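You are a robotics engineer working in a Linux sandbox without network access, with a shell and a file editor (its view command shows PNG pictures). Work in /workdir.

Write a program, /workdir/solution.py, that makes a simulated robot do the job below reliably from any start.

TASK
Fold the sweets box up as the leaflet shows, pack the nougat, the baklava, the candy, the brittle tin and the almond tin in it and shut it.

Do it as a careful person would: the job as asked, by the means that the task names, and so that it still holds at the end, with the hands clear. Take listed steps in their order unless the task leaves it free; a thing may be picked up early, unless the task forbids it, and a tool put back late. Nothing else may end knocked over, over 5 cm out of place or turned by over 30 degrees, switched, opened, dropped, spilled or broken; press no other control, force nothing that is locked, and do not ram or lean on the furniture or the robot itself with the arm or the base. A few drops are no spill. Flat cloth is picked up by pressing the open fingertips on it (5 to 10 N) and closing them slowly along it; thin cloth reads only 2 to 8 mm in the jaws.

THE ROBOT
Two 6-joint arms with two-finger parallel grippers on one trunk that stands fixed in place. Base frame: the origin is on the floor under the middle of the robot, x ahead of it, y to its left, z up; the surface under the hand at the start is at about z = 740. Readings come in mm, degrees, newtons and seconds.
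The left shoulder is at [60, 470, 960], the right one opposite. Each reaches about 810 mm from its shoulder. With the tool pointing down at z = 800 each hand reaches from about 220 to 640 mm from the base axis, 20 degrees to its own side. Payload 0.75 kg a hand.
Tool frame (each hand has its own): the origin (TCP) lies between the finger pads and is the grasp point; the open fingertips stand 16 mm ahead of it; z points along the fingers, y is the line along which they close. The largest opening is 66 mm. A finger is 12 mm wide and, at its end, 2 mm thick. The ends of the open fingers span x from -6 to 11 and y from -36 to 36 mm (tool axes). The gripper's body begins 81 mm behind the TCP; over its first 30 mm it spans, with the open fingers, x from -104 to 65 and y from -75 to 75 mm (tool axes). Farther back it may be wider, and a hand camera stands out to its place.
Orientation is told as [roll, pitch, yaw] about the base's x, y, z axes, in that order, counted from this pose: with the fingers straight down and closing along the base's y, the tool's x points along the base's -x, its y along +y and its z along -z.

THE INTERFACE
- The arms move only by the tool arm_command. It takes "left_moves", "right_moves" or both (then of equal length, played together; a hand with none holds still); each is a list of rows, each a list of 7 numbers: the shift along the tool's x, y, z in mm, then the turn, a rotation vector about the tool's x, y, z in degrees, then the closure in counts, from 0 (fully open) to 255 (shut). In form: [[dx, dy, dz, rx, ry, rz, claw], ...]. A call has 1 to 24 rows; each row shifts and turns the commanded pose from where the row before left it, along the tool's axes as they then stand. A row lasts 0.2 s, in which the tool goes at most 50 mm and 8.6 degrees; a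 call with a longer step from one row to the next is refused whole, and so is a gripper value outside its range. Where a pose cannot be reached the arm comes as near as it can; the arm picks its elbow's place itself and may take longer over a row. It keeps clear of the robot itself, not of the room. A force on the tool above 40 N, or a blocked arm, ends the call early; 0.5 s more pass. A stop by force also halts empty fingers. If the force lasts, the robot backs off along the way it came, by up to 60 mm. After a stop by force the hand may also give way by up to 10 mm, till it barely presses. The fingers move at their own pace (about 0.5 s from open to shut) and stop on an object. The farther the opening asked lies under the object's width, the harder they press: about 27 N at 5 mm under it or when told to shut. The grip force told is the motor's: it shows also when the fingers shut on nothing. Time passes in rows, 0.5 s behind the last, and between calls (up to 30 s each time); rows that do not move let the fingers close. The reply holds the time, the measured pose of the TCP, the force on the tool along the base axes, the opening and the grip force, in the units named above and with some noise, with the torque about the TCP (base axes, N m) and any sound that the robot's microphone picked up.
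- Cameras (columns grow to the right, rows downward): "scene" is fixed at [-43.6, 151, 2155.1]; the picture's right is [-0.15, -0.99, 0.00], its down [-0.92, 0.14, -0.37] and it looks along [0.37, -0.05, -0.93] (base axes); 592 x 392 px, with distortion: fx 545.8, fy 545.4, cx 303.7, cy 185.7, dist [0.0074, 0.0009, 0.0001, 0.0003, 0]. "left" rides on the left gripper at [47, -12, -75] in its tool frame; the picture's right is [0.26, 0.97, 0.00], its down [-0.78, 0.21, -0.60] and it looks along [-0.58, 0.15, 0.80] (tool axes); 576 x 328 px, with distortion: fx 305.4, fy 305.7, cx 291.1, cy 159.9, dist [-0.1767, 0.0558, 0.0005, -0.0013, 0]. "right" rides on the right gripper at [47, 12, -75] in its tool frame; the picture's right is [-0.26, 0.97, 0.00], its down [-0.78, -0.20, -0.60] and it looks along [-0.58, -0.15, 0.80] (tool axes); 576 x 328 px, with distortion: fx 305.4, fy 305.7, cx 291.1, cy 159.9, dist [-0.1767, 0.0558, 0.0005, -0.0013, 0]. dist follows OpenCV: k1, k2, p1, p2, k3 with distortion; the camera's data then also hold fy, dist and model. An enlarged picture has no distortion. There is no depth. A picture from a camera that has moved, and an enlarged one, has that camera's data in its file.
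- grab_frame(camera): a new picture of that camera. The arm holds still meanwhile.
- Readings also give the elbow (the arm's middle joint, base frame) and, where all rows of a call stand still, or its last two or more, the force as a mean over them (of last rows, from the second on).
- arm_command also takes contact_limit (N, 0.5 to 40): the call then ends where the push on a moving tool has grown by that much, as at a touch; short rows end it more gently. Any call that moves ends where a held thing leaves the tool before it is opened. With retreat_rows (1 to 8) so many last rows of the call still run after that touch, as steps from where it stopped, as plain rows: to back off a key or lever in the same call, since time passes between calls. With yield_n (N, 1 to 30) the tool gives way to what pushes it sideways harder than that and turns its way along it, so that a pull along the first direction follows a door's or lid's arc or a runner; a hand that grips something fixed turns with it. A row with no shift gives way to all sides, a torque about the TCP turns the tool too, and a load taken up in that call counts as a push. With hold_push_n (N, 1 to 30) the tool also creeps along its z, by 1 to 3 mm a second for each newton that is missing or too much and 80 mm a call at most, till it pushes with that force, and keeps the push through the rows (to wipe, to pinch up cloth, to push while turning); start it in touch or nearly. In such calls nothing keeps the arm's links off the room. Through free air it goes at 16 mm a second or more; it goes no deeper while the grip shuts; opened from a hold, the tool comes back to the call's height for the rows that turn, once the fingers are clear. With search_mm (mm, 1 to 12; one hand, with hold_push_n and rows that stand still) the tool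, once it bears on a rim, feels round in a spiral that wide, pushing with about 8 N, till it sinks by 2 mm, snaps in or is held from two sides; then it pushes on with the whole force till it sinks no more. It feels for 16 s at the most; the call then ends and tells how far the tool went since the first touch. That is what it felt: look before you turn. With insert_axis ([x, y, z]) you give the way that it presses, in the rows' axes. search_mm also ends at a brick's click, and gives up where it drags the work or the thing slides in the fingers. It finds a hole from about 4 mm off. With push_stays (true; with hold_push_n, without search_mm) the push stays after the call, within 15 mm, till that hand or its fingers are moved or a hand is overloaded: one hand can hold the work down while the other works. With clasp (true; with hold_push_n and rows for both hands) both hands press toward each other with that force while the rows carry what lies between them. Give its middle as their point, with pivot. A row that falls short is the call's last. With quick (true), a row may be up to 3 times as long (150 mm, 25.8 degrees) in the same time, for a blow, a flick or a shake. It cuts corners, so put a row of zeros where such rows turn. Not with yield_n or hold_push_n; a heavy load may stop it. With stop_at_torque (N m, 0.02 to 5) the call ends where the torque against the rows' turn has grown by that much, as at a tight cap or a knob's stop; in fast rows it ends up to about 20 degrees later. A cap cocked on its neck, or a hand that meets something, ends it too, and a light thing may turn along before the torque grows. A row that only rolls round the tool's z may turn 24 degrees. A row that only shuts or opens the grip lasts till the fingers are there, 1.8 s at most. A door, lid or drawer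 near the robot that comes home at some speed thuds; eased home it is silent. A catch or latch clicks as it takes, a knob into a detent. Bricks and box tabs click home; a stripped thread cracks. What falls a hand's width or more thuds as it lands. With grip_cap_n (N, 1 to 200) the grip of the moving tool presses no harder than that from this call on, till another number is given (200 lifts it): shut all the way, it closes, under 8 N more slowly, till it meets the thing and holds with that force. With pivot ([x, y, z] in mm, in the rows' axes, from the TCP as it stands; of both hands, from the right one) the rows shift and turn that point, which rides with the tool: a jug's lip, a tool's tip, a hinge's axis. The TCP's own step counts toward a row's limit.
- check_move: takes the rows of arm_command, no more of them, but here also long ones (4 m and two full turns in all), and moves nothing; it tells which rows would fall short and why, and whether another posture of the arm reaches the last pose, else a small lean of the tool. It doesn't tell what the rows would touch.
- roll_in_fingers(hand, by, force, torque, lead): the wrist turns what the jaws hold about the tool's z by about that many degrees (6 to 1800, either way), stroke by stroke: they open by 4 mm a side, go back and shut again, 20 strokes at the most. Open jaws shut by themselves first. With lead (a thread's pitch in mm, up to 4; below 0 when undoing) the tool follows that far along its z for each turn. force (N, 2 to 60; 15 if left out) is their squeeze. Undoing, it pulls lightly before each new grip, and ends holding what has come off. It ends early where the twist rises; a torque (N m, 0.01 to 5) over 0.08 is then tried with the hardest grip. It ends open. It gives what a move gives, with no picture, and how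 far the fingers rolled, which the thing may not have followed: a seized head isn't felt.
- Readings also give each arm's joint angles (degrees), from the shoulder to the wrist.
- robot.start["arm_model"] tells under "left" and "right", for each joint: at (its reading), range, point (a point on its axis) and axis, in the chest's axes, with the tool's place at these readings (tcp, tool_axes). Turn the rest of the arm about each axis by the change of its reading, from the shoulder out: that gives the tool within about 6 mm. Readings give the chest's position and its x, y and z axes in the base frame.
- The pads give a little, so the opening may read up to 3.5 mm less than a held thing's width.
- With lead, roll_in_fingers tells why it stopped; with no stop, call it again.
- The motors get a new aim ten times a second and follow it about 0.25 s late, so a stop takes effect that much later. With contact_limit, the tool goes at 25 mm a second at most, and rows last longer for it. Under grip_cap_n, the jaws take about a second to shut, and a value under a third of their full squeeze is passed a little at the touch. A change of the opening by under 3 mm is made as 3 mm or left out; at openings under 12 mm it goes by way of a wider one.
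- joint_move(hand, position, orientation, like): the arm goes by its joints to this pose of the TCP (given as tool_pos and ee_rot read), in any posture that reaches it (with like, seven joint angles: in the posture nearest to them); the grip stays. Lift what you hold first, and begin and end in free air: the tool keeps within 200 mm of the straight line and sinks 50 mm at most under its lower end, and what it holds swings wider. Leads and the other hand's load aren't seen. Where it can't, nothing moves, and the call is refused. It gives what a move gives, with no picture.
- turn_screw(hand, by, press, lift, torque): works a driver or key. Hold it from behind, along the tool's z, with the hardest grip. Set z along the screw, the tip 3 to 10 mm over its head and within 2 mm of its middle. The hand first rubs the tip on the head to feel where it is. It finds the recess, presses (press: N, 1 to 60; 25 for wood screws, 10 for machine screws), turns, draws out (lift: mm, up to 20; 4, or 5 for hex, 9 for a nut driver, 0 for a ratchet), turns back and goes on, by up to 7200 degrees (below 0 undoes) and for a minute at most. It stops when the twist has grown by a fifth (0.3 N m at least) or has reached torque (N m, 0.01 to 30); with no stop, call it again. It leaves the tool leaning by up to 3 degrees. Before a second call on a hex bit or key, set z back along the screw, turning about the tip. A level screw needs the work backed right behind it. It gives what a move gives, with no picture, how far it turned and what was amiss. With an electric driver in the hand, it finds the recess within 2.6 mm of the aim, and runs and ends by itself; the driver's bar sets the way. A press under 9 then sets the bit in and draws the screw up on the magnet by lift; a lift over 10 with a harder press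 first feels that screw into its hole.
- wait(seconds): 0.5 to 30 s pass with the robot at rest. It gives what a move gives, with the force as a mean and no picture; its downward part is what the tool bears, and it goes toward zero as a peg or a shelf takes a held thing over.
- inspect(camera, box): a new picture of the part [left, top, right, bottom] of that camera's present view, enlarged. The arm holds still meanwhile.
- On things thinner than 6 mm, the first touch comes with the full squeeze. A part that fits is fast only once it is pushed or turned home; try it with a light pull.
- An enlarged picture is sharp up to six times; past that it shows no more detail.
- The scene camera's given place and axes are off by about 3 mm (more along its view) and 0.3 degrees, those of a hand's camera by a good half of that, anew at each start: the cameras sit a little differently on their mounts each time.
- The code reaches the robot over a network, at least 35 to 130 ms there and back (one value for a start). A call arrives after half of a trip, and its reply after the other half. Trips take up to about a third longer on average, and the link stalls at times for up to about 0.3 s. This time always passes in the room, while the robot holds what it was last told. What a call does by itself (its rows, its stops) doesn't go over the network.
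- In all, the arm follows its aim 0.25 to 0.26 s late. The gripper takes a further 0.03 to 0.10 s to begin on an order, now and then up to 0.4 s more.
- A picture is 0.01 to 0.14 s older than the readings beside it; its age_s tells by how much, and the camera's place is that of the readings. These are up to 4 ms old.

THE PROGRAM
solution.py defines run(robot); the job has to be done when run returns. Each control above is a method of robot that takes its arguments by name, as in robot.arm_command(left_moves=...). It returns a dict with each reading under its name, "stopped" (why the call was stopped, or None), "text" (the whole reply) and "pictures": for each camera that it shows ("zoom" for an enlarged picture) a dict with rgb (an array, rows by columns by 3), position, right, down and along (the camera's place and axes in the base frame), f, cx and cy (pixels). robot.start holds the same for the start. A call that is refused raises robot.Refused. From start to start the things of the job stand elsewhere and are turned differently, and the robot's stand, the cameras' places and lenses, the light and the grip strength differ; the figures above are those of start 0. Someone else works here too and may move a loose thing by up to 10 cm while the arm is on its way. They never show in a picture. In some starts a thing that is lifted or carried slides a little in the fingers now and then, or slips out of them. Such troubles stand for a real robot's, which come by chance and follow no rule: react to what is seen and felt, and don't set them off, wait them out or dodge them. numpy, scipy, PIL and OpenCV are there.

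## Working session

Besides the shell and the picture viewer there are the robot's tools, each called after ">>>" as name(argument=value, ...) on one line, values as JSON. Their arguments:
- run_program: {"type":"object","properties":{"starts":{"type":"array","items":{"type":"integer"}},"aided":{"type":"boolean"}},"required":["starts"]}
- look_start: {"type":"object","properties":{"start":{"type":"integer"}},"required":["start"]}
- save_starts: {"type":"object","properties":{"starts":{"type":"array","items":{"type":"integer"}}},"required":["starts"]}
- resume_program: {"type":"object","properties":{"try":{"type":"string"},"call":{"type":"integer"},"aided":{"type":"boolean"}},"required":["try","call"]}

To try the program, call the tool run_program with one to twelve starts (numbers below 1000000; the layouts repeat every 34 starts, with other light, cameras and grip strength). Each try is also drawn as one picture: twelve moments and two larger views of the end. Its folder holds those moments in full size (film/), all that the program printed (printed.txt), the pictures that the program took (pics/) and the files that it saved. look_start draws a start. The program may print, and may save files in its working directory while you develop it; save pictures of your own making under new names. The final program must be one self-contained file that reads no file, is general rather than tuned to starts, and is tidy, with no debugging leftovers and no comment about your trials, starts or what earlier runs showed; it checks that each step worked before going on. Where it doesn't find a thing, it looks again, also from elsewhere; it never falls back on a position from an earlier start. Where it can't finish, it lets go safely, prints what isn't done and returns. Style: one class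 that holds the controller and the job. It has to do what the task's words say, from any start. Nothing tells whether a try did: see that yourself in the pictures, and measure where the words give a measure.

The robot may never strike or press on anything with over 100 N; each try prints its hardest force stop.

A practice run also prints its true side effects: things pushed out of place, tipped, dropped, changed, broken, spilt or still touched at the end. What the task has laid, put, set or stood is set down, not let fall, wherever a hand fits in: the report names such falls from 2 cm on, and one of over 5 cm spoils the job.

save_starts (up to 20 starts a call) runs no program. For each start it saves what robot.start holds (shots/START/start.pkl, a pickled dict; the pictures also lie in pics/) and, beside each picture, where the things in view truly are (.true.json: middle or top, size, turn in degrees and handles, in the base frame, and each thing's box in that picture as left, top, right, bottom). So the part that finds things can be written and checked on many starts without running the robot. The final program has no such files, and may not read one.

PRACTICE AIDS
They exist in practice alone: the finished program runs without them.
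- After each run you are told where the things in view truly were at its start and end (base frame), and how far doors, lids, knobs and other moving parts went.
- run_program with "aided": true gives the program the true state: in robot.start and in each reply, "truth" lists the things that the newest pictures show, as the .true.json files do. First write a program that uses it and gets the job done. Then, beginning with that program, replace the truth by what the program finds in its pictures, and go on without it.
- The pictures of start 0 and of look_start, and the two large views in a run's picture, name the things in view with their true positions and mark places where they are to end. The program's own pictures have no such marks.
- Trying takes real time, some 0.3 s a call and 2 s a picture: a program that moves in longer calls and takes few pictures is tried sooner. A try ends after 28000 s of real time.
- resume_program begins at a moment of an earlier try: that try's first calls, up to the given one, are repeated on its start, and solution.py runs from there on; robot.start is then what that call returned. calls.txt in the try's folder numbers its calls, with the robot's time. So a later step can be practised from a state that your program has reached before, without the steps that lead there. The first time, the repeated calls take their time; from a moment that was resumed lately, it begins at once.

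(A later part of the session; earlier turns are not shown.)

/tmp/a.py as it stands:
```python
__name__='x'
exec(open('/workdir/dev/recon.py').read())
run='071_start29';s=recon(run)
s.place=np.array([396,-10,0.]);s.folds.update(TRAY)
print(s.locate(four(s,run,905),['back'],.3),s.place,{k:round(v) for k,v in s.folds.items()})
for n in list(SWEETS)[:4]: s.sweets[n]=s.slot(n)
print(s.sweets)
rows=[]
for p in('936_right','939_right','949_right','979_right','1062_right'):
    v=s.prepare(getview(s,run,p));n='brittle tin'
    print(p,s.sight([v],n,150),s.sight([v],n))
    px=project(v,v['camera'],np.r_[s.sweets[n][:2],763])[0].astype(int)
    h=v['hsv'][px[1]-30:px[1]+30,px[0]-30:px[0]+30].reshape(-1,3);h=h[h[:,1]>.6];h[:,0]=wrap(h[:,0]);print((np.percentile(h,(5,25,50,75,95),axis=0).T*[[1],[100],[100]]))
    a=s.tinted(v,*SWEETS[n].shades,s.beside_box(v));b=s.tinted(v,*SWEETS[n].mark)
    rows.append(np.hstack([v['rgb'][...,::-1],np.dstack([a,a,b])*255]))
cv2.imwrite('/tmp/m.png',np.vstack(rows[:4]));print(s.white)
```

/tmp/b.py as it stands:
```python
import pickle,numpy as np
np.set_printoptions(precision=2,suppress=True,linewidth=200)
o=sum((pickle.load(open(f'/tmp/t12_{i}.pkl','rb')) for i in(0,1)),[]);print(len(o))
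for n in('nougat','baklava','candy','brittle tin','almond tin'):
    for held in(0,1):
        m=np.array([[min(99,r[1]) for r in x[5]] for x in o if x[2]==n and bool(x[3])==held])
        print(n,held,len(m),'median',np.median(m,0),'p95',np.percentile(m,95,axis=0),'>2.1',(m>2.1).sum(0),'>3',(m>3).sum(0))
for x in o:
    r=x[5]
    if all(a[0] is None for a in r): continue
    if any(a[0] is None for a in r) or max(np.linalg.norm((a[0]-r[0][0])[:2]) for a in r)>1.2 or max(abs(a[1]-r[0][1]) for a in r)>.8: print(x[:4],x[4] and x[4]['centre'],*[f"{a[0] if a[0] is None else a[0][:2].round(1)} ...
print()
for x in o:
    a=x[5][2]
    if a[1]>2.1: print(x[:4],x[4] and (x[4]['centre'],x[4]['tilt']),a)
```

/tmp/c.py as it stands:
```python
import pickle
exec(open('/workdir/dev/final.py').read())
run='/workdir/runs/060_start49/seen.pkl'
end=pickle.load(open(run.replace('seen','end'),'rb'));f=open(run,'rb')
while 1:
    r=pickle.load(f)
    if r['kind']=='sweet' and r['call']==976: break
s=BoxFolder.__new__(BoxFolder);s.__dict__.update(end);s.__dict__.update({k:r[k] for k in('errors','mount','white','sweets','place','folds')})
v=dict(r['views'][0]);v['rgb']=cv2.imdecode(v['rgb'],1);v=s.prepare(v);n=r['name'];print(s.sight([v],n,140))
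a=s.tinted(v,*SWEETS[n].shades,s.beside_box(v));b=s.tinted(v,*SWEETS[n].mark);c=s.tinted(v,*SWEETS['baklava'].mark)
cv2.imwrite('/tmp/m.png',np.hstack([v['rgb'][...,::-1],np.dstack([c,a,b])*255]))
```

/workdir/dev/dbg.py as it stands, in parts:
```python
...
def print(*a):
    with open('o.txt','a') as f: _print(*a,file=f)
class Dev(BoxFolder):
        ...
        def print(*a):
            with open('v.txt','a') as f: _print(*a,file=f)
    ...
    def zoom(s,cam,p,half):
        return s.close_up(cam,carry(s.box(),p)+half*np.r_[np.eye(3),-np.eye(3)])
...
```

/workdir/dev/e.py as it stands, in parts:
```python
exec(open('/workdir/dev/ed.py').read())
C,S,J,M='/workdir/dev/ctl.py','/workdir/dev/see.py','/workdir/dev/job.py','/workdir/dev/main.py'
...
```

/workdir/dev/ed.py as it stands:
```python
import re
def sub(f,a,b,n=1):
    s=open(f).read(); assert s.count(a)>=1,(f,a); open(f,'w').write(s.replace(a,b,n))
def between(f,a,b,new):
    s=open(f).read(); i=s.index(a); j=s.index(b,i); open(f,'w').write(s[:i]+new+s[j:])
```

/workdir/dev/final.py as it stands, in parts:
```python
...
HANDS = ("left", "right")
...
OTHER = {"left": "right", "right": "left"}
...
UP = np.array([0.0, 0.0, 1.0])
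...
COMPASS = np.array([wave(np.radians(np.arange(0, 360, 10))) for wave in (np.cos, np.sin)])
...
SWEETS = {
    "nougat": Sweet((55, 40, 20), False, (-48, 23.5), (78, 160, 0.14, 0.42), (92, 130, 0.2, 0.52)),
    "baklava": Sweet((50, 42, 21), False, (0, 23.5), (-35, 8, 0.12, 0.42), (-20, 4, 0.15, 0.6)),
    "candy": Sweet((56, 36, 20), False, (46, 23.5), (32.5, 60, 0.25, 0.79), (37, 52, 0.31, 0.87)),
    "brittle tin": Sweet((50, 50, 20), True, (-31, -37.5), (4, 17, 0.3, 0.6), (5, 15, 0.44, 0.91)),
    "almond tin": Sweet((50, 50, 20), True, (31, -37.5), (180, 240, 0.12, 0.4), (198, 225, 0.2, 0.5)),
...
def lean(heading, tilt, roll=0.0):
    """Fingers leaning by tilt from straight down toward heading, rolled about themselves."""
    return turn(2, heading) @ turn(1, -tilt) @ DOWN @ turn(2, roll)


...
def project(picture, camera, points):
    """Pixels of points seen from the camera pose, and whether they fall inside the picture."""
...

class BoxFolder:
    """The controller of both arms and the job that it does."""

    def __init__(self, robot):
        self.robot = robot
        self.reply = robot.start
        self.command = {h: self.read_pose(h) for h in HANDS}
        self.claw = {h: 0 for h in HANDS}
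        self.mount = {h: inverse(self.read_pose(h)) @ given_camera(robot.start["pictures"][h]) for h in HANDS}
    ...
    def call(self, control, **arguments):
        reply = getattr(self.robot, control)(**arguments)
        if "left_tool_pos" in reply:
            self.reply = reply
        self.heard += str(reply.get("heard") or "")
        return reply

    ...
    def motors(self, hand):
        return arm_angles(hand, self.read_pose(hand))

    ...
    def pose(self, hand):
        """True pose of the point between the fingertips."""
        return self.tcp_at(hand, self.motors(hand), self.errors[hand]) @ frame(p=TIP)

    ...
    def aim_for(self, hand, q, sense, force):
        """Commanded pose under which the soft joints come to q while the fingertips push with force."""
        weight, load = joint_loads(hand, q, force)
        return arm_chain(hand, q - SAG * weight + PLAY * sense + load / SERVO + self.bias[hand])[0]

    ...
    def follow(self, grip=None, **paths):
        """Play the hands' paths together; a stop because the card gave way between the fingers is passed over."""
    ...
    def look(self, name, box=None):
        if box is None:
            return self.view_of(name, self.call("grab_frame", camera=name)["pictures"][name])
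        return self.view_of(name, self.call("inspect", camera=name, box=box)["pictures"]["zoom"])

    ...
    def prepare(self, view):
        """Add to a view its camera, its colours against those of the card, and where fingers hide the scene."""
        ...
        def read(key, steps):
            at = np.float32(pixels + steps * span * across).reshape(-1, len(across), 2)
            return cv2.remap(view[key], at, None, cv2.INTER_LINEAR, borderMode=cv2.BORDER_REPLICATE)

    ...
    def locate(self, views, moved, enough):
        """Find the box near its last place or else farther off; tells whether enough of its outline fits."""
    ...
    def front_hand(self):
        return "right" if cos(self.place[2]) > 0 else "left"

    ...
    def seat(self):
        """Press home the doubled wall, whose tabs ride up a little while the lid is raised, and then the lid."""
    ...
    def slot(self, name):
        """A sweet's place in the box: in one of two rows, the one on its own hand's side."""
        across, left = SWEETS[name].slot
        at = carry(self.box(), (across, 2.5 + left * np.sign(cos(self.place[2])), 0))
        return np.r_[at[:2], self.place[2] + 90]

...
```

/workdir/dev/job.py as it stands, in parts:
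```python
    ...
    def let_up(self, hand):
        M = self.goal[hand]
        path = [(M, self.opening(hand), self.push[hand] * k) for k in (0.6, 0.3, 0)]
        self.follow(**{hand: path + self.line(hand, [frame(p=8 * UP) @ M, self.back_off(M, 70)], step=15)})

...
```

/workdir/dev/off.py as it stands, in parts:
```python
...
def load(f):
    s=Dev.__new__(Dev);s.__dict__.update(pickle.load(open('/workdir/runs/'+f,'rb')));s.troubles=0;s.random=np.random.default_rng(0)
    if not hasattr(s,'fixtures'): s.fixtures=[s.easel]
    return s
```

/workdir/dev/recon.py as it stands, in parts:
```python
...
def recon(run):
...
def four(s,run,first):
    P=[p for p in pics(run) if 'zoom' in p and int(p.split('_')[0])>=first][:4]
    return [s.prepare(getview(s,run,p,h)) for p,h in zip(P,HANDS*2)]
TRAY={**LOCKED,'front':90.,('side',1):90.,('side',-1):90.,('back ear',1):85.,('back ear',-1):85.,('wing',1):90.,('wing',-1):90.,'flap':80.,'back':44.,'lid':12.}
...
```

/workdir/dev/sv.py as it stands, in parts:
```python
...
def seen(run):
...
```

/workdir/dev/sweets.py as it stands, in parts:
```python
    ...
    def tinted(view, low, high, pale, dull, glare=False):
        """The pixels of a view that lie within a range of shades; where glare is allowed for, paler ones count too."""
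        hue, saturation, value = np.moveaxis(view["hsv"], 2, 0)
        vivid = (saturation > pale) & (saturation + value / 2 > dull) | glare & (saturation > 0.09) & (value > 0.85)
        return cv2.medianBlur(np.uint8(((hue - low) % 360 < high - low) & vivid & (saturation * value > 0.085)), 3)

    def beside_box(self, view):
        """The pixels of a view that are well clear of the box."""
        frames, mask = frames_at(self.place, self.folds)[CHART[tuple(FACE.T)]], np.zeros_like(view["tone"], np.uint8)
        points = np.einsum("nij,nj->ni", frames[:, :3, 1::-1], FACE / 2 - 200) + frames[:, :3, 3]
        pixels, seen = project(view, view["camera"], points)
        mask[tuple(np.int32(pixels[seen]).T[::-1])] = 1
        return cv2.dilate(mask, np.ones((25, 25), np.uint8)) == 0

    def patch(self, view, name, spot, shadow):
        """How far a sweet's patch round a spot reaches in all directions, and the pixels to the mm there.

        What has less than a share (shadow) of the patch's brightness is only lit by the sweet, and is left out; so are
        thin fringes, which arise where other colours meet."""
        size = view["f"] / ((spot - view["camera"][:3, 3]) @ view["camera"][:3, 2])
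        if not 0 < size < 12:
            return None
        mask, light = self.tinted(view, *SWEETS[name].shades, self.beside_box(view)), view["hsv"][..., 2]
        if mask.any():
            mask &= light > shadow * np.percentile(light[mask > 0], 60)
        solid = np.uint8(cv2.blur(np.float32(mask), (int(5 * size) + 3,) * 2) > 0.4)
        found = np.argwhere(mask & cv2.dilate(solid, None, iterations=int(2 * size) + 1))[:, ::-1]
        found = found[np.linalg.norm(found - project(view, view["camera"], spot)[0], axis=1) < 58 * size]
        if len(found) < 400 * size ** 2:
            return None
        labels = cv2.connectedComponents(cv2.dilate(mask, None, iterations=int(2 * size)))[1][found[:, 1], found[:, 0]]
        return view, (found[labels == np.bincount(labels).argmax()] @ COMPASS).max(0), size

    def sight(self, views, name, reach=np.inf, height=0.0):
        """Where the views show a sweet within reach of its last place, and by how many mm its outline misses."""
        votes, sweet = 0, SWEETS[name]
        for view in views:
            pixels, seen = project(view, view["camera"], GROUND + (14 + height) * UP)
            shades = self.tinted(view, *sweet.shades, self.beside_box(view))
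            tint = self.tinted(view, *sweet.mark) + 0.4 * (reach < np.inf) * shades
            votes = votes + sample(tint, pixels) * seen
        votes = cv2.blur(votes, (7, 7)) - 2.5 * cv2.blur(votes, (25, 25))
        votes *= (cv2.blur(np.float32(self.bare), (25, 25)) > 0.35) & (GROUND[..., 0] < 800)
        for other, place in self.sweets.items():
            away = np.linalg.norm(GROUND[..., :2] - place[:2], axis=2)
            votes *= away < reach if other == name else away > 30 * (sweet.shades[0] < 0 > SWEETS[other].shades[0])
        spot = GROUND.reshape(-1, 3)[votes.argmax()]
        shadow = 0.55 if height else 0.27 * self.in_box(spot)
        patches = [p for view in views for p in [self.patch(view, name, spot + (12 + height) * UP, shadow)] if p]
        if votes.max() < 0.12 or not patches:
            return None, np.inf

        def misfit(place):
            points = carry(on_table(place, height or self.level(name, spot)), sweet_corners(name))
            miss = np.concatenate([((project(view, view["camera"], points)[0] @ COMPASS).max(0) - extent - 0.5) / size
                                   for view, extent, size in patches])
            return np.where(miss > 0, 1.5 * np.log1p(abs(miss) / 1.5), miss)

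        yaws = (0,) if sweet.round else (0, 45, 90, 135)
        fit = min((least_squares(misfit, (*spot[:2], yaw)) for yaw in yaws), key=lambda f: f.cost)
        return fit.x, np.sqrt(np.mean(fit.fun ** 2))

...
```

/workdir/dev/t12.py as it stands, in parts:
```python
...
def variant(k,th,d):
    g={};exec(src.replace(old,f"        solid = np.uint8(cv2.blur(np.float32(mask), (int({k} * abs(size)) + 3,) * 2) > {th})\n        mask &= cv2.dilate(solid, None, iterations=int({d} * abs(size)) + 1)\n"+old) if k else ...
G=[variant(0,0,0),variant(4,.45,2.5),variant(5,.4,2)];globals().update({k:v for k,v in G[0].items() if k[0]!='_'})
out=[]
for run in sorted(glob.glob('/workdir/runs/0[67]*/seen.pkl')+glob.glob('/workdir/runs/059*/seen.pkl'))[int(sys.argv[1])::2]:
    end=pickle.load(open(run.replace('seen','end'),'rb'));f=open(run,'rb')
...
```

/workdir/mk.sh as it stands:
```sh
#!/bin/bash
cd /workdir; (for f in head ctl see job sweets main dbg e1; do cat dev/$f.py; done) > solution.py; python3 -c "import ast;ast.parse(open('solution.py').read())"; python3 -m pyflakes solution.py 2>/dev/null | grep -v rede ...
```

View /tmp/m.png

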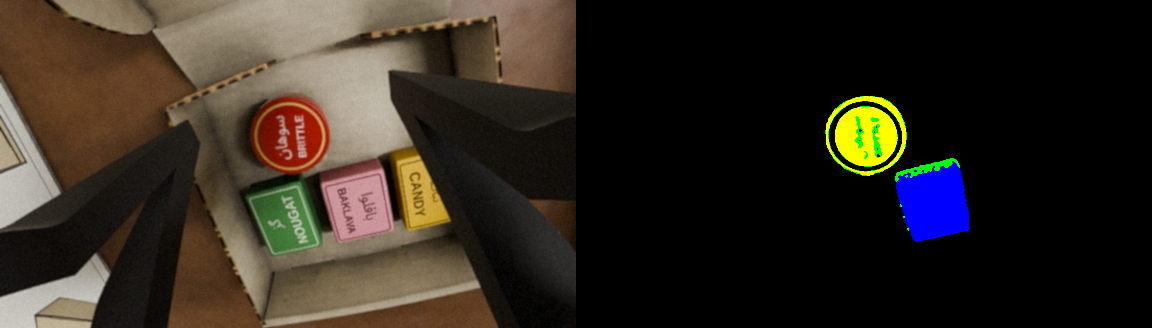

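```bash
cd /workdir; cp dev/final.py /tmp/v2.py; python3 - <<'E'
exec(open('dev/ed.py').read())
between('dev/sweets.py','    def patch(','    def sight(','''    def patch(self, view, name, spot, shadow):
        """How far a sweet's patch round a spot reaches in all directions, and the pixels to the mm there.

        Left out are what the sweet only lights (less than a share, shadow, of the patch's brightness), the edge of a
        neighbour with like shades, and thin fringes where other colours meet."""
        size, shades = view["f"] / ((spot - view["camera"][:3, 3]) @ view["camera"][:3, 2]), SWEETS[name].shades
        if not 0 < size < 12:
            return None

        def around(part, share, reach):
            solid = cv2.blur(np.float32(part), (int(5 * size) + 3,) * 2) > share
            return cv2.dilate(np.uint8(solid), None, iterations=int(reach * size) + 1)

        mask, light = self.tinted(view, *shades, self.beside_box(view)), view["hsv"][..., 2]
        if mask.any():
            mask &= light > shadow * np.percentile(light[mask > 0], 60)
        for other, sweet in SWEETS.items():
            if other != name and sweet.shades[0] < shades[1] and shades[0] < sweet.shades[1]:
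                mask &= 1 - around(self.tinted(view, *sweet.mark), 0.8, 5)
        found = np.argwhere(mask & around(mask, 0.4, 2))[:, ::-1]
        found = found[np.linalg.norm(found - project(view, view["camera"], spot)[0], axis=1) < 58 * size]
        if len(found) < 400 * size ** 2:
            return None
        labels = cv2.connectedComponents(cv2.dilate(mask, None, iterations=int(2 * size)))[1][found[:, 1], found[:, 0]]
        return view, (found[labels == np.bincount(labels).argmax()] @ COMPASS).max(0), size

''')
s=open('dev/t12.py').read()
a=s.index('src=');b=s.index(';globals()')
open('dev/t12.py','w').write(s[:a]+'''def variant(f):
    g={};exec(open(f).read(),g);return g
G=[variant(f) for f in('/workdir/dev/final_v1.py','/tmp/v2.py','/workdir/dev/final.py')]'''+s[b:])
E
python3 dev/fin.py; (for i in 0 1; do OMP_NUM_THREADS=1 python3 dev/t12.py $i & done; wait); sed -i 's/r\[0\]\[0\])/r[1][0])/; s/r\[0\]\[1\])/r[1][1])/; s/for a in r)>1.2/for a in r[1:])>1.0/; s/for a in r)>.8/for a in r[1:])>.5/' /tmp/b.py; python3 /tmp/b.py | grep -v 068_start112
```

```text
unused in search_blank {'total'}
missing set() 2059 lines
['print("Trouble:", trouble)', 'print("Trouble:", trouble)', 'print(f"Stopped, because {trouble}. Not done: {\', \'.join(what for what, _ in steps[i:])}.")', 'print("The box is folded, packed and shut.")']
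1639
nougat 0 261 median [0.89 0.89 0.89] p95 [1.15 1.15 1.15] >2.1 [3 3 3] >3 [2 2 2]
nougat 1 71 median [0.98 0.98 0.98] p95 [1.38 1.5  1.5 ] >2.1 [0 0 0] >3 [0 0 0]
baklava 0 260 median [0.81 0.81 0.81] p95 [1.03 1.03 1.03] >2.1 [0 0 0] >3 [0 0 0]
baklava 1 71 median [0.93 0.93 0.93] p95 [1.4 1.4 1.4] >2.1 [0 0 0] >3 [0 0 0]
candy 0 289 median [0.51 0.51 0.51] p95 [1.29 1.29 1.29] >2.1 [10 10 10] >3 [4 4 4]
candy 1 67 median [0.86 0.82 0.82] p95 [1.48 1.46 1.46] >2.1 [1 1 1] >3 [1 1 1]
brittle tin 0 257 median [0.51 0.51 0.51] p95 [1.2  1.09 1.06] >2.1 [7 3 1] >3 [7 3 1]
brittle tin 1 70 median [0.92 1.04 1.31] p95 [3.81 1.38 1.8 ] >2.1 [5 0 1] >3 [4 0 0]
almond tin 0 230 median [0.5 0.5 0.5] p95 [0.65 0.65 0.65] >2.1 [0 0 0] >3 [0 0 0]
almond tin 1 63 median [1.17 1.17 1.17] p95 [1.58 1.58 1.58] >2.1 [0 0 0] >3 [0 0 0]
('059_start12', 906, 'brittle tin', np.float64(29.0)) [361.0, -44.0, 779.0] [360.9 -43.8] 1.0 | [360.9 -43.8] 1.1 | [360.8 -43.7] 1.7 |
('060_start16', 963, 'brittle tin', np.float64(29.0)) [360.0, -47.0, 779.0] [361.7 -43.8] 0.9 | [361.7 -43.9] 1.1 | [362.  -43.5] 1.9 |
('060_start20', 868, 'brittle tin', np.float64(29.0)) [366.0, -47.0, 779.0] [358.5 -45.6] 1.2 | [358.5 -45.6] 1.3 | [358.5 -45.4] 1.8 |
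('061_start69', 880, 'brittle tin', np.float64(29.0)) [363.0, -34.0, 779.0] [359.2 -34.7] 1.0 | [359.2 -34.7] 1.1 | [359.1 -34.7] 1.6 |
('068_start114', 942, 'brittle tin', np.float64(29.0)) [365.0, -38.0, 780.0] [365.3 -37.7] 0.8 | [365.4 -37.8] 1.0 | [365.3 -37.9] 1.6 |
('068_start117', 945, 'brittle tin', np.float64(29.0)) [417.0, -30.0, 778.0] [419.7 -32.3] 1.0 | [419.7 -32.3] 1.1 | [428.5  -2.2] 2.8 |
('060_start21', 1006, 'brittle tin', np.float64(29.0)) [355.0, -38.0, 779.0] [357.6 -39.8] 0.9 | [357.6 -39.9] 1.1 | [357.5 -39.9] 1.7 |
('060_start49', 969, 'brittle tin', np.float64(29.0)) [421.0, -32.0, 776.0] [420.9 -26.6] 5.0 | [420.9 -32. ] 1.6 | [423.4 -32.4] 1.5 |
('060_start49', 976, 'brittle tin', 0) [420.0, -31.0, 753.0] [412.  -24.4] 10.0 | [412.  -24.4] 9.9 | [423.4 -31.1] 0.6 |
('060_start49', 1064, 'brittle tin', 0) [420.0, -31.0, 753.0] [412.  -25.1] 9.7 | [413.9 -25.5] 8.5 | [423.2 -31.2] 0.6 |
('061_start85', 914, 'brittle tin', np.float64(29.0)) [358.0, -44.0, 778.0] [357.6 -42.2] 0.9 | [357.6 -42.3] 1.0 | [357.6 -42.2] 1.6 |
('068_start105', 981, 'brittle tin', np.float64(29.0)) [354.0, -41.0, 780.0] [356.3 -37.5] 0.9 | [356.3 -37.5] 1.0 | [356.3 -37.6] 1.7 |
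('070_start150', 1015, 'brittle tin', np.float64(29.0)) [424.0, -34.0, 780.0] [420.1 -25.1] 5.8 | [420.6 -30.5] 1.9 | [422.8 -32. ] 1.2 |

('060_start16', 828, 'nougat', 0.0) ([476.0, 321.0, 750.0], 0) (None, inf)
('061_start82', 38, 'brittle tin', 0.0) ([361.0, -345.0, 750.0], 0) (None, inf)
('068_start111', 824, 'nougat', 0.0) ([323.0, 331.0, 750.0], 0) (array([351.51, 364.67,  44.92]), np.float64(3.0235994375903172))
('068_start117', 945, 'brittle tin', np.float64(29.0)) ([417.0, -30.0, 778.0], 1) (array([428.49,  -2.19,  87.56]), np.float64(2.7907042439174403))
('068_start115', 915, 'candy', 0.0) ([596.0, 339.0, 750.0], 0) (None, inf)
('070_start150', 758, 'nougat', 0.0) ([516.0, 312.0, 750.0], 0) (array([534.53, 325.71, 118.51]), np.float64(2.257817330184885))
```

```bash
cd /workdir; sed -i "s/060_start49/068_start117/; s/==976/==945/; s/print(s.sight(\[v\],n,140))/print(s.sight([v],n,40,r['height']))/" /tmp/c.py; python3 /tmp/c.py
```

```text
(array([428.49014029,  -2.18549342,  87.55796721]), np.float64(2.7907042439174403))
```

View /tmp/m.png

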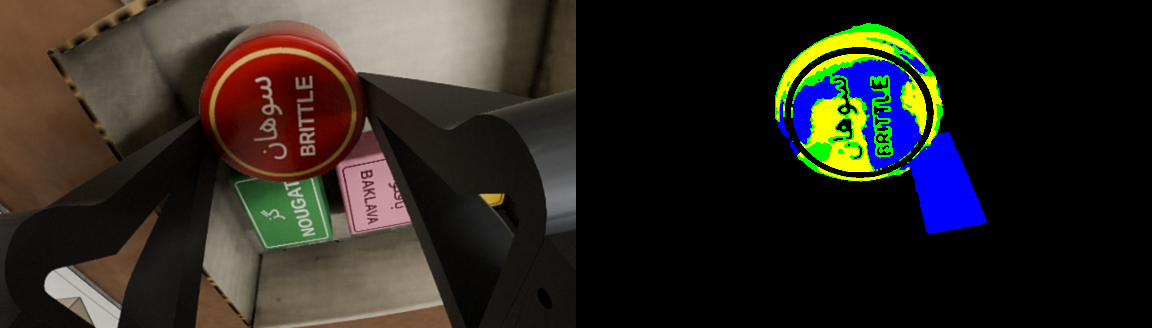

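```bash
cd /workdir; python3 - <<'E'
exec(open('dev/ed.py').read())
between('dev/sweets.py','    def patch(','    def sight(','''    def patch(self, view, name, spot, shadow):
        """How far a sweet's patch round a spot reaches in all directions, and the pixels to the mm there.

        What has less than a share (shadow) of the patch's brightness is only lit by the sweet, and is left out; so are
        thin fringes, which arise where other colours meet."""
        size = view["f"] / ((spot - view["camera"][:3, 3]) @ view["camera"][:3, 2])
        if not 0 < size < 12:
            return None
        mask, light = self.tinted(view, *SWEETS[name].shades, self.beside_box(view)), view["hsv"][..., 2]
        if mask.any():
            mask &= light > shadow * np.percentile(light[mask > 0], 60)
        solid = np.uint8(cv2.blur(np.float32(mask), (int(5 * size) + 3,) * 2) > 0.4)
        mask &= cv2.dilate(solid, None, iterations=int(2 * size) + 1)
        found = np.argwhere(mask)[:, ::-1]
        found = found[np.linalg.norm(found - project(view, view["camera"], spot)[0], axis=1) < 58 * size]
        if len(found) < 400 * size ** 2:
            return None
        labels = cv2.connectedComponents(cv2.dilate(mask, None, iterations=int(2 * size)))[1][found[:, 1], found[:, 0]]
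        return view, (found[labels == np.bincount(labels).argmax()] @ COMPASS).max(0), size

''')
E
python3 dev/fin.py; python3 /tmp/a.py | grep right
cat > dev/t13.py <<'E'
# far views (survey pictures and four-view sets): old against new
import sys,glob,pickle
def variant(f):
    g={};exec(open(f).read(),g);return g
G=[variant(f) for f in('/workdir/dev/final_v1.py','/workdir/dev/final.py')];globals().update({k:v for k,v in G[0].items() if k[0]!='_'})
out=[]
for run in sorted(glob.glob('/workdir/runs/0[67]*/seen.pkl'))[int(sys.argv[1])::2]:
    end=pickle.load(open(run.replace('seen','end'),'rb'));f=open(run,'rb');i=0
    while 1:
        try: r=pickle.load(f)
        except EOFError: break
        if r['kind']!='box': continue
        i+=1
        if i%9!=1: continue
        views=None;res={}
        for g in G:
            s=g['BoxFolder'].__new__(g['BoxFolder']);s.__dict__.update(end);s.__dict__.update({k:r[k] for k in('errors','mount','white','sweets')});s.place,s.folds=r['mine']
            if views is None: views=[s.prepare(dict(v,rgb=cv2.imdecode(v['rgb'],1))) for v in r['views']]
            for n in SWEETS: res.setdefault(n,[]).append(s.sight(views,n,140))
        out+=[(run.split('/')[3],r['call'],n,r['true'].get(n),res[n],r['sweets'][n]) for n in SWEETS]
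pickle.dump(out,open(f'/tmp/t13_{sys.argv[1]}.pkl','wb'))
E
time (for i in 0 1; do OMP_NUM_THREADS=1 python3 dev/t13.py $i & done; wait)
python3 - <<'E'
import pickle,numpy as np
o=sum((pickle.load(open(f'/tmp/t13_{i}.pkl','rb')) for i in(0,1)),[]);print(len(o))
for n in('nougat','baklava','candy','brittle tin','almond tin'):
    X=[x for x in o if x[2]==n]
    print(n,len(X),'accepted',[sum(x[4][k][1]<1.9 for x in X) for k in(0,1)],'wrong',[sum(x[4][k][1]<1.9 and x[3] is not None and np.linalg.norm(x[4][k][0][:2]-x[3]['centre'][:2])>18 for x in X) for k in(0,1)])
E
```

```text
unused in search_blank {'total'}
missing set() 2053 lines
['print("Trouble:", trouble)', 'print("Trouble:", trouble)', 'print(f"Stopped, because {trouble}. Not done: {\', \'.join(what for what, _ in steps[i:])}.")', 'print("The box is folded, packed and shut.")']
936_right (array([359.7, -38.8,  21.6]), np.float64(0.4993009556266668)) (array([359.7, -38.8,  21.6]), np.float64(0.4993009556266668))
939_right (array([359.8, -38.9,  11.4]), np.float64(0.4976759863480801)) (array([359.8, -38.9,  11.4]), np.float64(0.4976759863480801))
949_right (array([360.1, -37.5,  -3.6]), np.float64(0.9843349137120367)) (array([360.1, -37.5,  -3.6]), np.float64(0.9843349137120367))
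979_right (array([360.2, -37.7,  18.1]), np.float64(0.8738172708648575)) (array([360.2, -37.7,  18.1]), np.float64(0.8738172708648575))
1062_right (array([359.9, -39.1,  31.3]), np.float64(0.3974243261899299)) (array([359.9, -39.1,  31.3]), np.float64(0.3974243261899299))
{'scene': array([201., 186., 175.]), 'right': array([193., 183., 169.]), 'left': array([184., 172., 157.])}
1025
nougat 205 accepted [np.int64(117), np.int64(117)] wrong [np.int64(0), np.int64(0)]
baklava 205 accepted [np.int64(121), np.int64(122)] wrong [np.int64(0), np.int64(0)]
candy 205 accepted [np.int64(99), np.int64(101)] wrong [np.int64(0), np.int64(0)]
brittle tin 205 accepted [np.int64(107), np.int64(106)] wrong [np.int64(0), np.int64(0)]
almond tin 205 accepted [np.int64(83), np.int64(83)] wrong [np.int64(1), np.int64(1)]
real	2m15.781s
user	4m17.074s
sys	0m6.532s
```

```bash
cd /workdir; cat > /tmp/a.py <<'E'
__name__='x'
exec(open('/workdir/dev/recon.py').read())
run='071_start25';s=recon(run)
s.place=np.array([394,-12,4.]);s.folds.update(TRAY)
print(s.locate(four(s,run,1083),['back'],.3),s.place,{k:round(v) for k,v in s.folds.items()})
s.folds.update(back=89.,lid=93.,flap=87.)
print(s.locate(four(s,run,1117),['back'],.3),s.place,{k:round(v) for k,v in s.folds.items()})
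for n in SWEETS: s.sweets[n]=s.slot(n)
d={k:v for k,v in s.__dict__.items() if k not in('robot','reply')};d.update(ncall=1063,tr={},log=[])
pickle.dump(d,open(f'/workdir/runs/{run}/seat.pkl','wb'))
print(s.locate(four(s,run,1143),[],.3),s.place,{k:round(v) for k,v in s.folds.items()})
E
python3 /tmp/a.py
cp dev/e1.py /tmp/e1_default.py
cat > dev/e1.py <<'E'
STATE='071_start25/seat.pkl';FIRST=0
def exp(s):
    h=s.front_hand();o=OTHER[h]
    s.rep('start',h)
    s.call('wait',seconds=5);s.rep('waited',h)
    for c in(o,h): s.zoom(c,(0,-80,52),45);s.rep('zoom',h)
    s.look('scene');s.rep('scene',h);print(s.reply['text'][:1500])
    print({n:(t['centre'],t.get('pivot'),t.get('yaw')) for n,t in s.now.items()})
E
./mk.sh
```

```text
True [389.7  -9.    5.8] {'floor': 0, 'front': 90, 'rim': 80, 'inner': 99, 'back': 40, 'lid': 12, 'flap': 81, ('side', 1): 87, ('front ear', 1): 90, ('back ear', 1): 86, ('wing', 1): 88, ('side', -1): 85, ('front ear', -1): 90, ('back ear', -1): 86, ('wing', -1): 84}
True [392.6 -10.9   5.5] {'floor': 0, 'front': 93, 'rim': 17, 'inner': 128, 'back': 85, 'lid': 94, 'flap': 88, ('side', 1): 90, ('front ear', 1): 84, ('back ear', 1): 84, ('wing', 1): 88, ('side', -1): 91, ('front ear', -1): 90, ('back ear', -1): 84, ('wing', -1): 83}
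True [392.4 -11.6   5.4] {'floor': 0, 'front': 94, 'rim': 18, 'inner': 129, 'back': 85, 'lid': 96, 'flap': 89, ('side', 1): 93, ('front ear', 1): 86, ('back ear', 1): 84, ('wing', 1): 88, ('side', -1): 92, ('front ear', -1): 87, ('back ear', -1): 84, ('wing', -1): 83}
```

>>> resume_program(try="071_start25", call=1063, aided=true)

```text
start 25: the program ran to its end; ended at 2008 s after 4 calls; force stops 1, the hardest at 40 N; side effects: gift box roll is still touched; gift box flap is still touched; picture: runs/073_start25/film.png
truly, at the start (base frame, mm): sweets box middle [481.0, -40.0, 741.0], turned 9.0 degrees; nougat middle [540.0, 354.0, 750.0], turned 26.0 degrees; sweets box inside top [481.0, -38.0, 743.0], turned 9.0 degrees; baklava middle [585.0, 457.0, 750.0], turned -59.0 degrees; candy middle [330.0, 397.0, 750.0], turned -127.0 degrees; brittle tin middle [446.0, -466.0, 750.0], turned 21.0 degrees; almond tin middle [625.0, -269.0, 750.0], turned 44.0 degrees; sweets box left side middle [373.0, -57.0, 741.0], turned to 0.0 degrees (shut 90.0, open 0.0); sweets box left front ear middle [391.0, -165.0, 741.0], turned to -0.0 degrees (shut 90.0, open 0.0); sweets box left back ear middle [356.0, 51.0, 741.0], turned to 0.0 degrees (shut 90.0, open 0.0); sweets box left lid wing middle [349.0, 159.0, 741.0], turned to 0.0 degrees (shut 90.0, open 0.0); sweets box lid flap middle [431.0, 269.0, 741.0], turned to 0.0 degrees (shut 90.0, open 0.0); sweets box front wall middle [498.0, -147.0, 741.0], turned to -0.0 degrees (shut 90.0, open 0.0); sweets box lid middle [447.0, 171.0, 741.0], turned to 0.0 degrees (shut 90.0, open 0.0); sweets box back wall middle [464.0, 68.0, 741.0], turned to -0.0 degrees (shut 90.0, open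 0.0); sweets box wall top middle [503.0, -175.0, 741.0], turned to -0.0 degrees (shut 90.0, open 0.0)
truly, at the end (base frame, mm): sweets box middle [394.0, -12.0, 742.0], turned 5.0 degrees; nougat middle [344.0, 8.0, 753.0], turned 94.0 degrees; sweets box inside top [394.0, -11.0, 743.0], turned 5.0 degrees; baklava middle [392.0, 10.0, 754.0], turned -85.0 degrees; candy middle [435.0, 18.0, 753.0], turned 94.0 degrees; sweets box wall top middle [402.0, -93.0, 792.0], turned to 82.9 degrees (shut 90.0, open 0.0); sweets box lid flap middle [401.0, -85.0, 773.0], turned to 87.3 degrees (shut 90.0, open 0.0); sweets box inner wall middle [402.0, -90.0, 768.0], turned to 96.8 degrees (shut 90.0, open 0.0); sweets box front wall middle [402.0, -96.0, 767.0], turned to 89.5 degrees (shut 90.0, open 0.0); sweets box lid middle [394.0, -5.0, 793.0], turned to 91.7 degrees (shut 90.0, open 0.0); sweets box left lid wing middle [314.0, -16.0, 774.0], turned to 88.6 degrees (shut 90.0, open 0.0); sweets box right lid wing middle [473.0, -1.0, 774.0], turned to 89.6 degrees (shut 90.0, open 0.0); sweets box left side middle [310.0, -20.0, 767.0], turned to 89.5 degrees (shut 90.0, open 0.0); sweets box right side middle [478.0, -5.0, 767.0], turned to 89.5 degrees (shut 90.0, open 0.0); sweets box back wall middle [386.0, 72.0, 767.0], turned to 87.4 degrees (shut 90.0, open 0.0); sweets box left back ear middle [331.0, 63.0, 767.0], turned to 89.4 degrees (shut 90.0, open 0.0)
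truly, parts that move: sweets box left side turns from 90 (shut) to 0 (open) degrees: 0 at the start, 0 to 141 on the way, 89.5 at the end; sweets box left front ear turns from 90 (shut) to 0 (open) degrees: -0 at the start, -13.4 to 141.3 on the way, 89.6 at the end; sweets box left back ear turns from 90 (shut) to 0 (open) degrees: 0 at the start, -13.3 to 140.5 on the way, 89.4 at the end; sweets box left lid wing turns from 90 (shut) to 0 (open) degrees: 0 at the start, 0 to 149.1 on the way, 88.6 at the end; sweets box lid flap turns from 90 (shut) to 0 (open) degrees: 0 at the start, 0 to 133.4 on the way, 87.3 at the end; sweets box front wall turns from 90 (shut) to 0 (open) degrees: -0 at the start, -0.4 to 91.3 on the way, 89.5 at the end; sweets box lid turns from 90 (shut) to 0 (open) degrees: 0 at the start, -0.1 to 92.7 on the way, 91.7 at the end; sweets box back wall turns from 90 (shut) to 0 (open) degrees: -0 at the start, -0.8 to 90.5 on the way, 87.4 at the end
```

```bash
cd /workdir; cat runs/073_start25/o.txt | cut -c1-1500; ls runs/073_start25/pics; python3 - <<'E'
import cv2,glob,numpy as np
f=sorted(glob.glob('runs/073_start25/pics/*zoom.png'))[-2:]
cv2.imwrite('/tmp/m.png',np.hstack([cv2.resize(cv2.imread(p),(700,400)) for p in f]))
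E
```

```text
1063 start tip [ -0.4 -78.4  54.9] e [  55.4  -25.6 -198.2] F [ 3.2  2.4 23.6] w 0.0 | 394 -12 741 5.0  rim=77.1 flap=87.4 inner=102.5 front=89.6 fear-=89.6 fear+=89.6 lid=91.5 wing-=88.6 wing+=89.6
1064 waited tip [ -0.6 -78.6  54.3] e [  55.3  -25.8 -198.8] F [ 3.8  2.7 23.8] w 0.0 | 394 -12 742 5.0  rim=82.5 flap=87.4 inner=97.1 front=89.5 fear-=89.6 fear+=89.6 lid=91.7 wing-=88.6 wing+=89.6
1065 zoom tip [ -0.6 -78.6  54.3] e [  55.3  -25.8 -198.8] F [ 3.8  2.7 23.8] w 0.0 | 394 -12 742 5.0  rim=82.6 flap=87.4 inner=97.0 front=89.5 fear-=89.6 fear+=89.6 lid=91.7 wing-=88.6 wing+=89.6
1066 zoom tip [ -0.6 -78.6  54.3] e [  55.3  -25.8 -198.8] F [ 3.8  2.7 23.8] w 0.0 | 394 -12 742 5.0  rim=82.8 flap=87.3 inner=96.9 front=89.5 fear-=89.6 fear+=89.6 lid=91.7 wing-=88.6 wing+=89.6
1067 scene tip [ -0.6 -78.6  54.3] e [  55.3  -25.8 -198.8] F [ 3.8  2.7 23.8] w 0.0 | 394 -12 742 5.0  rim=82.9 flap=87.3 inner=96.8 front=89.5 fear-=89.6 fear+=89.6 lid=91.7 wing-=88.6 wing+=89.6
clock: 2007.4
left_tool_pos: [448.5, 341.2, 985.0]
left_ee_rot: [0.8, -20.8, -112.0]
left_contact_force: [-0.1, -0.5, 1.1]
left_mean force: [-0.65, -0.06, -0.01]
left_torque: [0.02, -0.03, 0.0]
left_gripper_width: 65.8
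left_finger_force: 0.1
left_joint angles: [8.6, 12.8, 0.0, 90.1, 20.6, 81.8, -107.1]
left_elbow: [183.1, 451.0, 1239.0]
right_tool_pos: [399.1, -90.8, 810.5]
right_ee_rot: [1.2, -0.5, -85.5]
right_contact_force: [3.5, 3.0, 23.8]
right_mean force: [2.65, 3.3, 23.47]
right_torque: [0.15, -0.05, -0.03]
right_gripper_width: 0.0
right_finger_force: 18.9
right_joint angles: [48.7, 40.7, 0.0, 76.8, -1.4, 62.0, 134.7]
right_elbow: [219.0, -288.9, 1149.1]
chest position: [-0.1, 0.2, 959.9]
chest axes: [[1.0, 0.0, 0.0002], [0.0, 1.0, -0.0002], [-0.0002, 0.0002, 1.0]]
stops so far: 1, the hardest at 40 N
Traceback (most recent call last):
  File "solution.py", line 2164, in run
    try: exp(s)
         ~~~^^^
  File "solution.py", line 2200, in exp
    print({n:(t['centre'],t.get('pivot'),t.get('yaw')) for n,t in s.now.items()})
              ~^^^^^^^^^^
KeyError: 'centre'

MARK end call 1067 t 2007.4 real 1553
1135_zoom.json
1135_zoom.png
1136_zoom.json
1136_zoom.png
1137_scene.json
1137_scene.png
```

View /tmp/m.png

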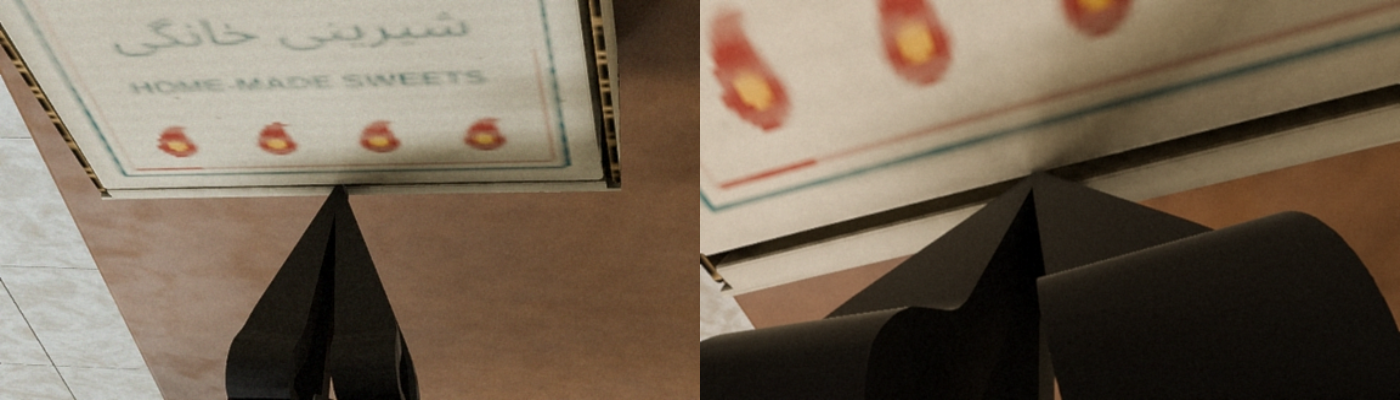

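```bash
cd /workdir; python3 - <<'E'
import pickle,glob,numpy as np
for run in sorted(glob.glob('runs/070_*')):
    L=pickle.load(open(f'{run}/log.pkl','rb'))
    i=max(j for j,l in enumerate(L) if l[0]=='wait' and l[1]['seconds']==5)
    h=[k for k in L[i-1][1] if 'moves' in k][0].split('_')[0];o=run[5:]+' '+h
    for j in(i-2,i-1,i):
        r=L[j][2];T={t['name']:t for t in r.get('truth') or []}
        o+=f" | F {np.linalg.norm(r[h+'_contact_force']):.1f} z {r[h+'_tool_pos'][2]} rim {T.get('sweets box wall top',{}).get('now')}"
    print(o)
E
grep -n "def seat" -A18 dev/job.py
```

```text
070_start136 right | F 10.6 z 807.7 rim 76.2 | F 26.7 z 806.1 rim 89.5 | F 26.4 z 806.1 rim 89.6
070_start137 right | F 9.9 z 807.1 rim 78.7 | F 24.2 z 806.0 rim 87.5 | F 28.5 z 805.7 rim 90.2
070_start138 right | F 12.7 z 811.7 rim 78.5 | F 24.7 z 811.0 rim 84.3 | F 25.4 z 810.2 rim 89.8
070_start142 right | F 12.9 z 812.3 rim 75.9 | F 30.7 z 810.4 rim 89.5 | F 31.6 z 810.4 rim 89.8
070_start146 right | F 10.2 z 810.0 rim 76.3 | F 24.7 z 809.1 rim 84.4 | F 25.8 z 808.4 rim 89.6
070_start150 left | F 11.5 z 812.6 rim 77.7 | F 26.5 z 811.0 rim 89.5 | F 29.7 z 810.9 rim 90.5
070_start152 right | F 11.1 z 810.8 rim 79.1 | F 25.9 z 809.7 rim 89.6 | F 29.3 z 809.5 rim 91.0
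070_start154 left | F 9.7 z 812.4 rim 81.1 | F 27.0 z 811.1 rim 89.4 | F 28.4 z 811.1 rim 90.1
070_start155 left | F 13.2 z 810.6 rim 76.1 | F 25.8 z 808.9 rim 88.3 | F 28.9 z 808.6 rim 91.2
070_start157 right | F 15.0 z 809.7 rim 76.5 | F 25.1 z 808.5 rim 88.5 | F 26.2 z 808.3 rim 90.9
586:    def seat(self):
587-        """Press home the doubled wall, whose tabs ride up a little while the lid is raised, and then the lid."""
588-        hand, R = self.front_hand(), lean(self.place[2] + 90, 0, 180)
589-        self.press_down(hand, frame(R, carry(self.box(), (0, -78.5, 55))), 0, -12 * UP)
590-        if self.pose(hand)[2, 3] < TABLE + 51:
591-            raise Failed("the fingers missed the rim")
592-        self.follow(**{hand: [(self.goal[hand], 0, -push * UP) for push in np.linspace(14, 32, 12)]})
593-        self.call("wait", seconds=5)
594-        self.rep('seated', hand)
595-        lid = frame(R, carry(self.box(), (0, -50, self.pose(hand)[2, 3] - TABLE - 2)))
596-        self.let_up(hand)
597-        self.move(hand, frame(p=25 * UP) @ lid)
598-        self.move(hand, lid, step=4)
599-        self.move(hand, lid, force=-4 * UP, rest=2)
600-        self.call("wait", seconds=15)
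601-        self.rep('lid', hand)
602-        self.let_up(hand)
```

```bash
cd /workdir; python3 - <<'E'
exec(open('dev/ed.py').read())
sub('dev/job.py','''        self.follow(**{hand: [(self.goal[hand], 0, -push * UP) for push in np.linspace(14, 32, 12)]})
        self.call("wait", seconds=5)
        self.rep('seated', hand)
''','''        push = 32.0
        for _ in range(3):
            self.follow(**{hand: [(self.goal[hand], 0, -k * UP) for k in np.linspace(-self.push[hand][2], push, 12)]})
            self.call("wait", seconds=4)
            self.rep('seated', hand)
            push += np.clip(29 - np.linalg.norm(self.reply[hand + "_contact_force"]), 0, 4)
''')
E
cat > dev/e1.py <<'E'
STATE='071_start25/seat.pkl';FIRST=0
def exp(s):
    self=s;hand=h=s.front_hand();o=OTHER[h];R=lean(self.place[2] + 90, 0, 180)
    s.goal={k:s.pose(k) for k in HANDS};s.claw[h]=255;s.push[h]=-32*UP;s.command[h]=s.aim_for(h,s.motors(h),np.zeros(6),-32*UP)
    s.rep('start',h)
    push = 32.0
    for _ in range(3):
        self.follow(**{hand: [(self.goal[hand], 0, -k * UP) for k in np.linspace(-self.push[hand][2], push, 12)]})
        self.call("wait", seconds=4)
        self.rep(f'seated {push}', hand)
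        push += np.clip(29 - np.linalg.norm(self.reply[hand + "_contact_force"]), 0, 4)
    s.let_up(h);s.call('wait',seconds=20);s.zoom(o,(0,-80,52),85);s.rep('end',h)
E
./mk.sh
```

```text
(no output)
```

>>> resume_program(try="071_start25", call=1063, aided=true)

```text
start 25: the program ran to its end; ended at 2048 s after 9 calls; force stops 0; side effects: none; picture: runs/074_start25/film.png
truly, at the start (base frame, mm): sweets box middle [481.0, -40.0, 741.0], turned 9.0 degrees; nougat middle [540.0, 354.0, 750.0], turned 26.0 degrees; sweets box inside top [481.0, -38.0, 743.0], turned 9.0 degrees; baklava middle [585.0, 457.0, 750.0], turned -59.0 degrees; candy middle [330.0, 397.0, 750.0], turned -127.0 degrees; brittle tin middle [446.0, -466.0, 750.0], turned 21.0 degrees; almond tin middle [625.0, -269.0, 750.0], turned 44.0 degrees; sweets box left side middle [373.0, -57.0, 741.0], turned to 0.0 degrees (shut 90.0, open 0.0); sweets box left front ear middle [391.0, -165.0, 741.0], turned to -0.0 degrees (shut 90.0, open 0.0); sweets box left back ear middle [356.0, 51.0, 741.0], turned to 0.0 degrees (shut 90.0, open 0.0); sweets box left lid wing middle [349.0, 159.0, 741.0], turned to 0.0 degrees (shut 90.0, open 0.0); sweets box lid flap middle [431.0, 269.0, 741.0], turned to 0.0 degrees (shut 90.0, open 0.0); sweets box front wall middle [498.0, -147.0, 741.0], turned to -0.0 degrees (shut 90.0, open 0.0); sweets box lid middle [447.0, 171.0, 741.0], turned to 0.0 degrees (shut 90.0, open 0.0); sweets box back wall middle [464.0, 68.0, 741.0], turned to -0.0 degrees (shut 90.0, open 0.0); sweets box wall top middle [503.0, -175.0, 741.0], turned to -0.0 degrees (shut 90.0, open 0.0)
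truly, at the end (base frame, mm): sweets box wall top middle [401.0, -94.0, 792.0], turned to 90.2 degrees (shut 90.0, open 0.0); sweets box lid flap middle [401.0, -85.0, 773.0], turned to 87.7 degrees (shut 90.0, open 0.0); sweets box inner wall middle [401.0, -90.0, 767.0], turned to 89.0 degrees (shut 90.0, open 0.0); sweets box front wall middle [402.0, -97.0, 767.0], turned to 89.4 degrees (shut 90.0, open 0.0); sweets box lid middle [393.0, -6.0, 792.0], turned to 91.9 degrees (shut 90.0, open 0.0); sweets box right front ear middle [456.0, -88.0, 767.0], turned to 89.6 degrees (shut 90.0, open 0.0); sweets box right lid wing middle [473.0, -2.0, 773.0], turned to 89.6 degrees (shut 90.0, open 0.0); sweets box left lid wing middle [314.0, -17.0, 773.0], turned to 88.5 degrees (shut 90.0, open 0.0); sweets box right side middle [478.0, -5.0, 767.0], turned to 89.5 degrees (shut 90.0, open 0.0); sweets box left side middle [310.0, -21.0, 767.0], turned to 89.5 degrees (shut 90.0, open 0.0); sweets box back wall middle [386.0, 72.0, 767.0], turned to 87.4 degrees (shut 90.0, open 0.0); box leaflet middle [796.0, 66.0, 873.0], turned -106.0 degrees
truly, parts that move: sweets box left side turns from 90 (shut) to 0 (open) degrees: 0 at the start, 0 to 89.5 on the way, 89.5 at the end; sweets box left front ear turns from 90 (shut) to 0 (open) degrees: -0 at the start, -0 to -0 on the way, -0 at the end; sweets box left back ear turns from 90 (shut) to 0 (open) degrees: 0 at the start, 0 to 0 on the way, 0 at the end; sweets box left lid wing turns from 90 (shut) to 0 (open) degrees: 0 at the start, 0 to 88.6 on the way, 88.5 at the end; sweets box lid flap turns from 90 (shut) to 0 (open) degrees: 0 at the start, 0 to 87.7 on the way, 87.7 at the end; sweets box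 front wall turns from 90 (shut) to 0 (open) degrees: -0 at the start, -0 to 89.6 on the way, 89.4 at the end; sweets box lid turns from 90 (shut) to 0 (open) degrees: 0 at the start, 0 to 92 on the way, 91.9 at the end; sweets box back wall turns from 90 (shut) to 0 (open) degrees: -0 at the start, -0 to 87.4 on the way, 87.4 at the end
```

```bash
cd /workdir; cat runs/074_start25/o.txt | cut -c1-300
```

```text
1063 start tip [ -0.4 -78.4  54.9] e [0. 0. 0.] F [ 3.2  2.4 23.6] w 0.0 | None  rim=77.1 flap=87.4 inner=102.5 front=89.6 lid=91.5 wing-=88.6 wing+=89.6 side-=89.5 side+=89.5 back=87.4
1065 seated 32.0 tip [ -0.8 -78.8  54.2] e [-0.4 -0.4 -0.7] F [ 3.6  3.7 23.3] w 0.0 | None  rim=84.2 flap=86.9 inner=95.9 front=89.5 lid=91.8 wing-=88.6 wing+=89.6 side-=89.5 side+=89.5 back=87.4
1067 seated 36.0 tip [ -0.9 -79.5  53.3] e [-0.5 -1.1 -1.6] F [ 1.9  1.4 29.2] w 0.0 | None  rim=91.3 flap=86.3 front=89.5 inner=89.2 lid=92.0 wing-=88.5 side-=89.5 wing+=89.6 side+=89.5 back=87.4
1069 seated 36.0 tip [ -1.  -79.7  53.3] e [-0.6 -1.3 -1.6] F [ 1.6  1.2 30.2] w 0.0 | None  rim=91.5 flap=86.3 front=89.5 inner=89.0 lid=92.0 wing-=88.5 side-=89.5 wing+=89.6 side+=89.5 back=87.4
1072 end tip [  2.6 -77.9 130.8] e [3.3 0.7 6. ] F [ 1.4  0.6 -0.7] w 0.0 | None  rim=90.2 flap=87.7 inner=89.0 front=89.4 lid=91.9 fear+=89.6 wing+=89.6 wing-=88.5 side+=89.5 side-=89.5 back=87.4
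MARK end call 1072 t 2047.8 real 36
```

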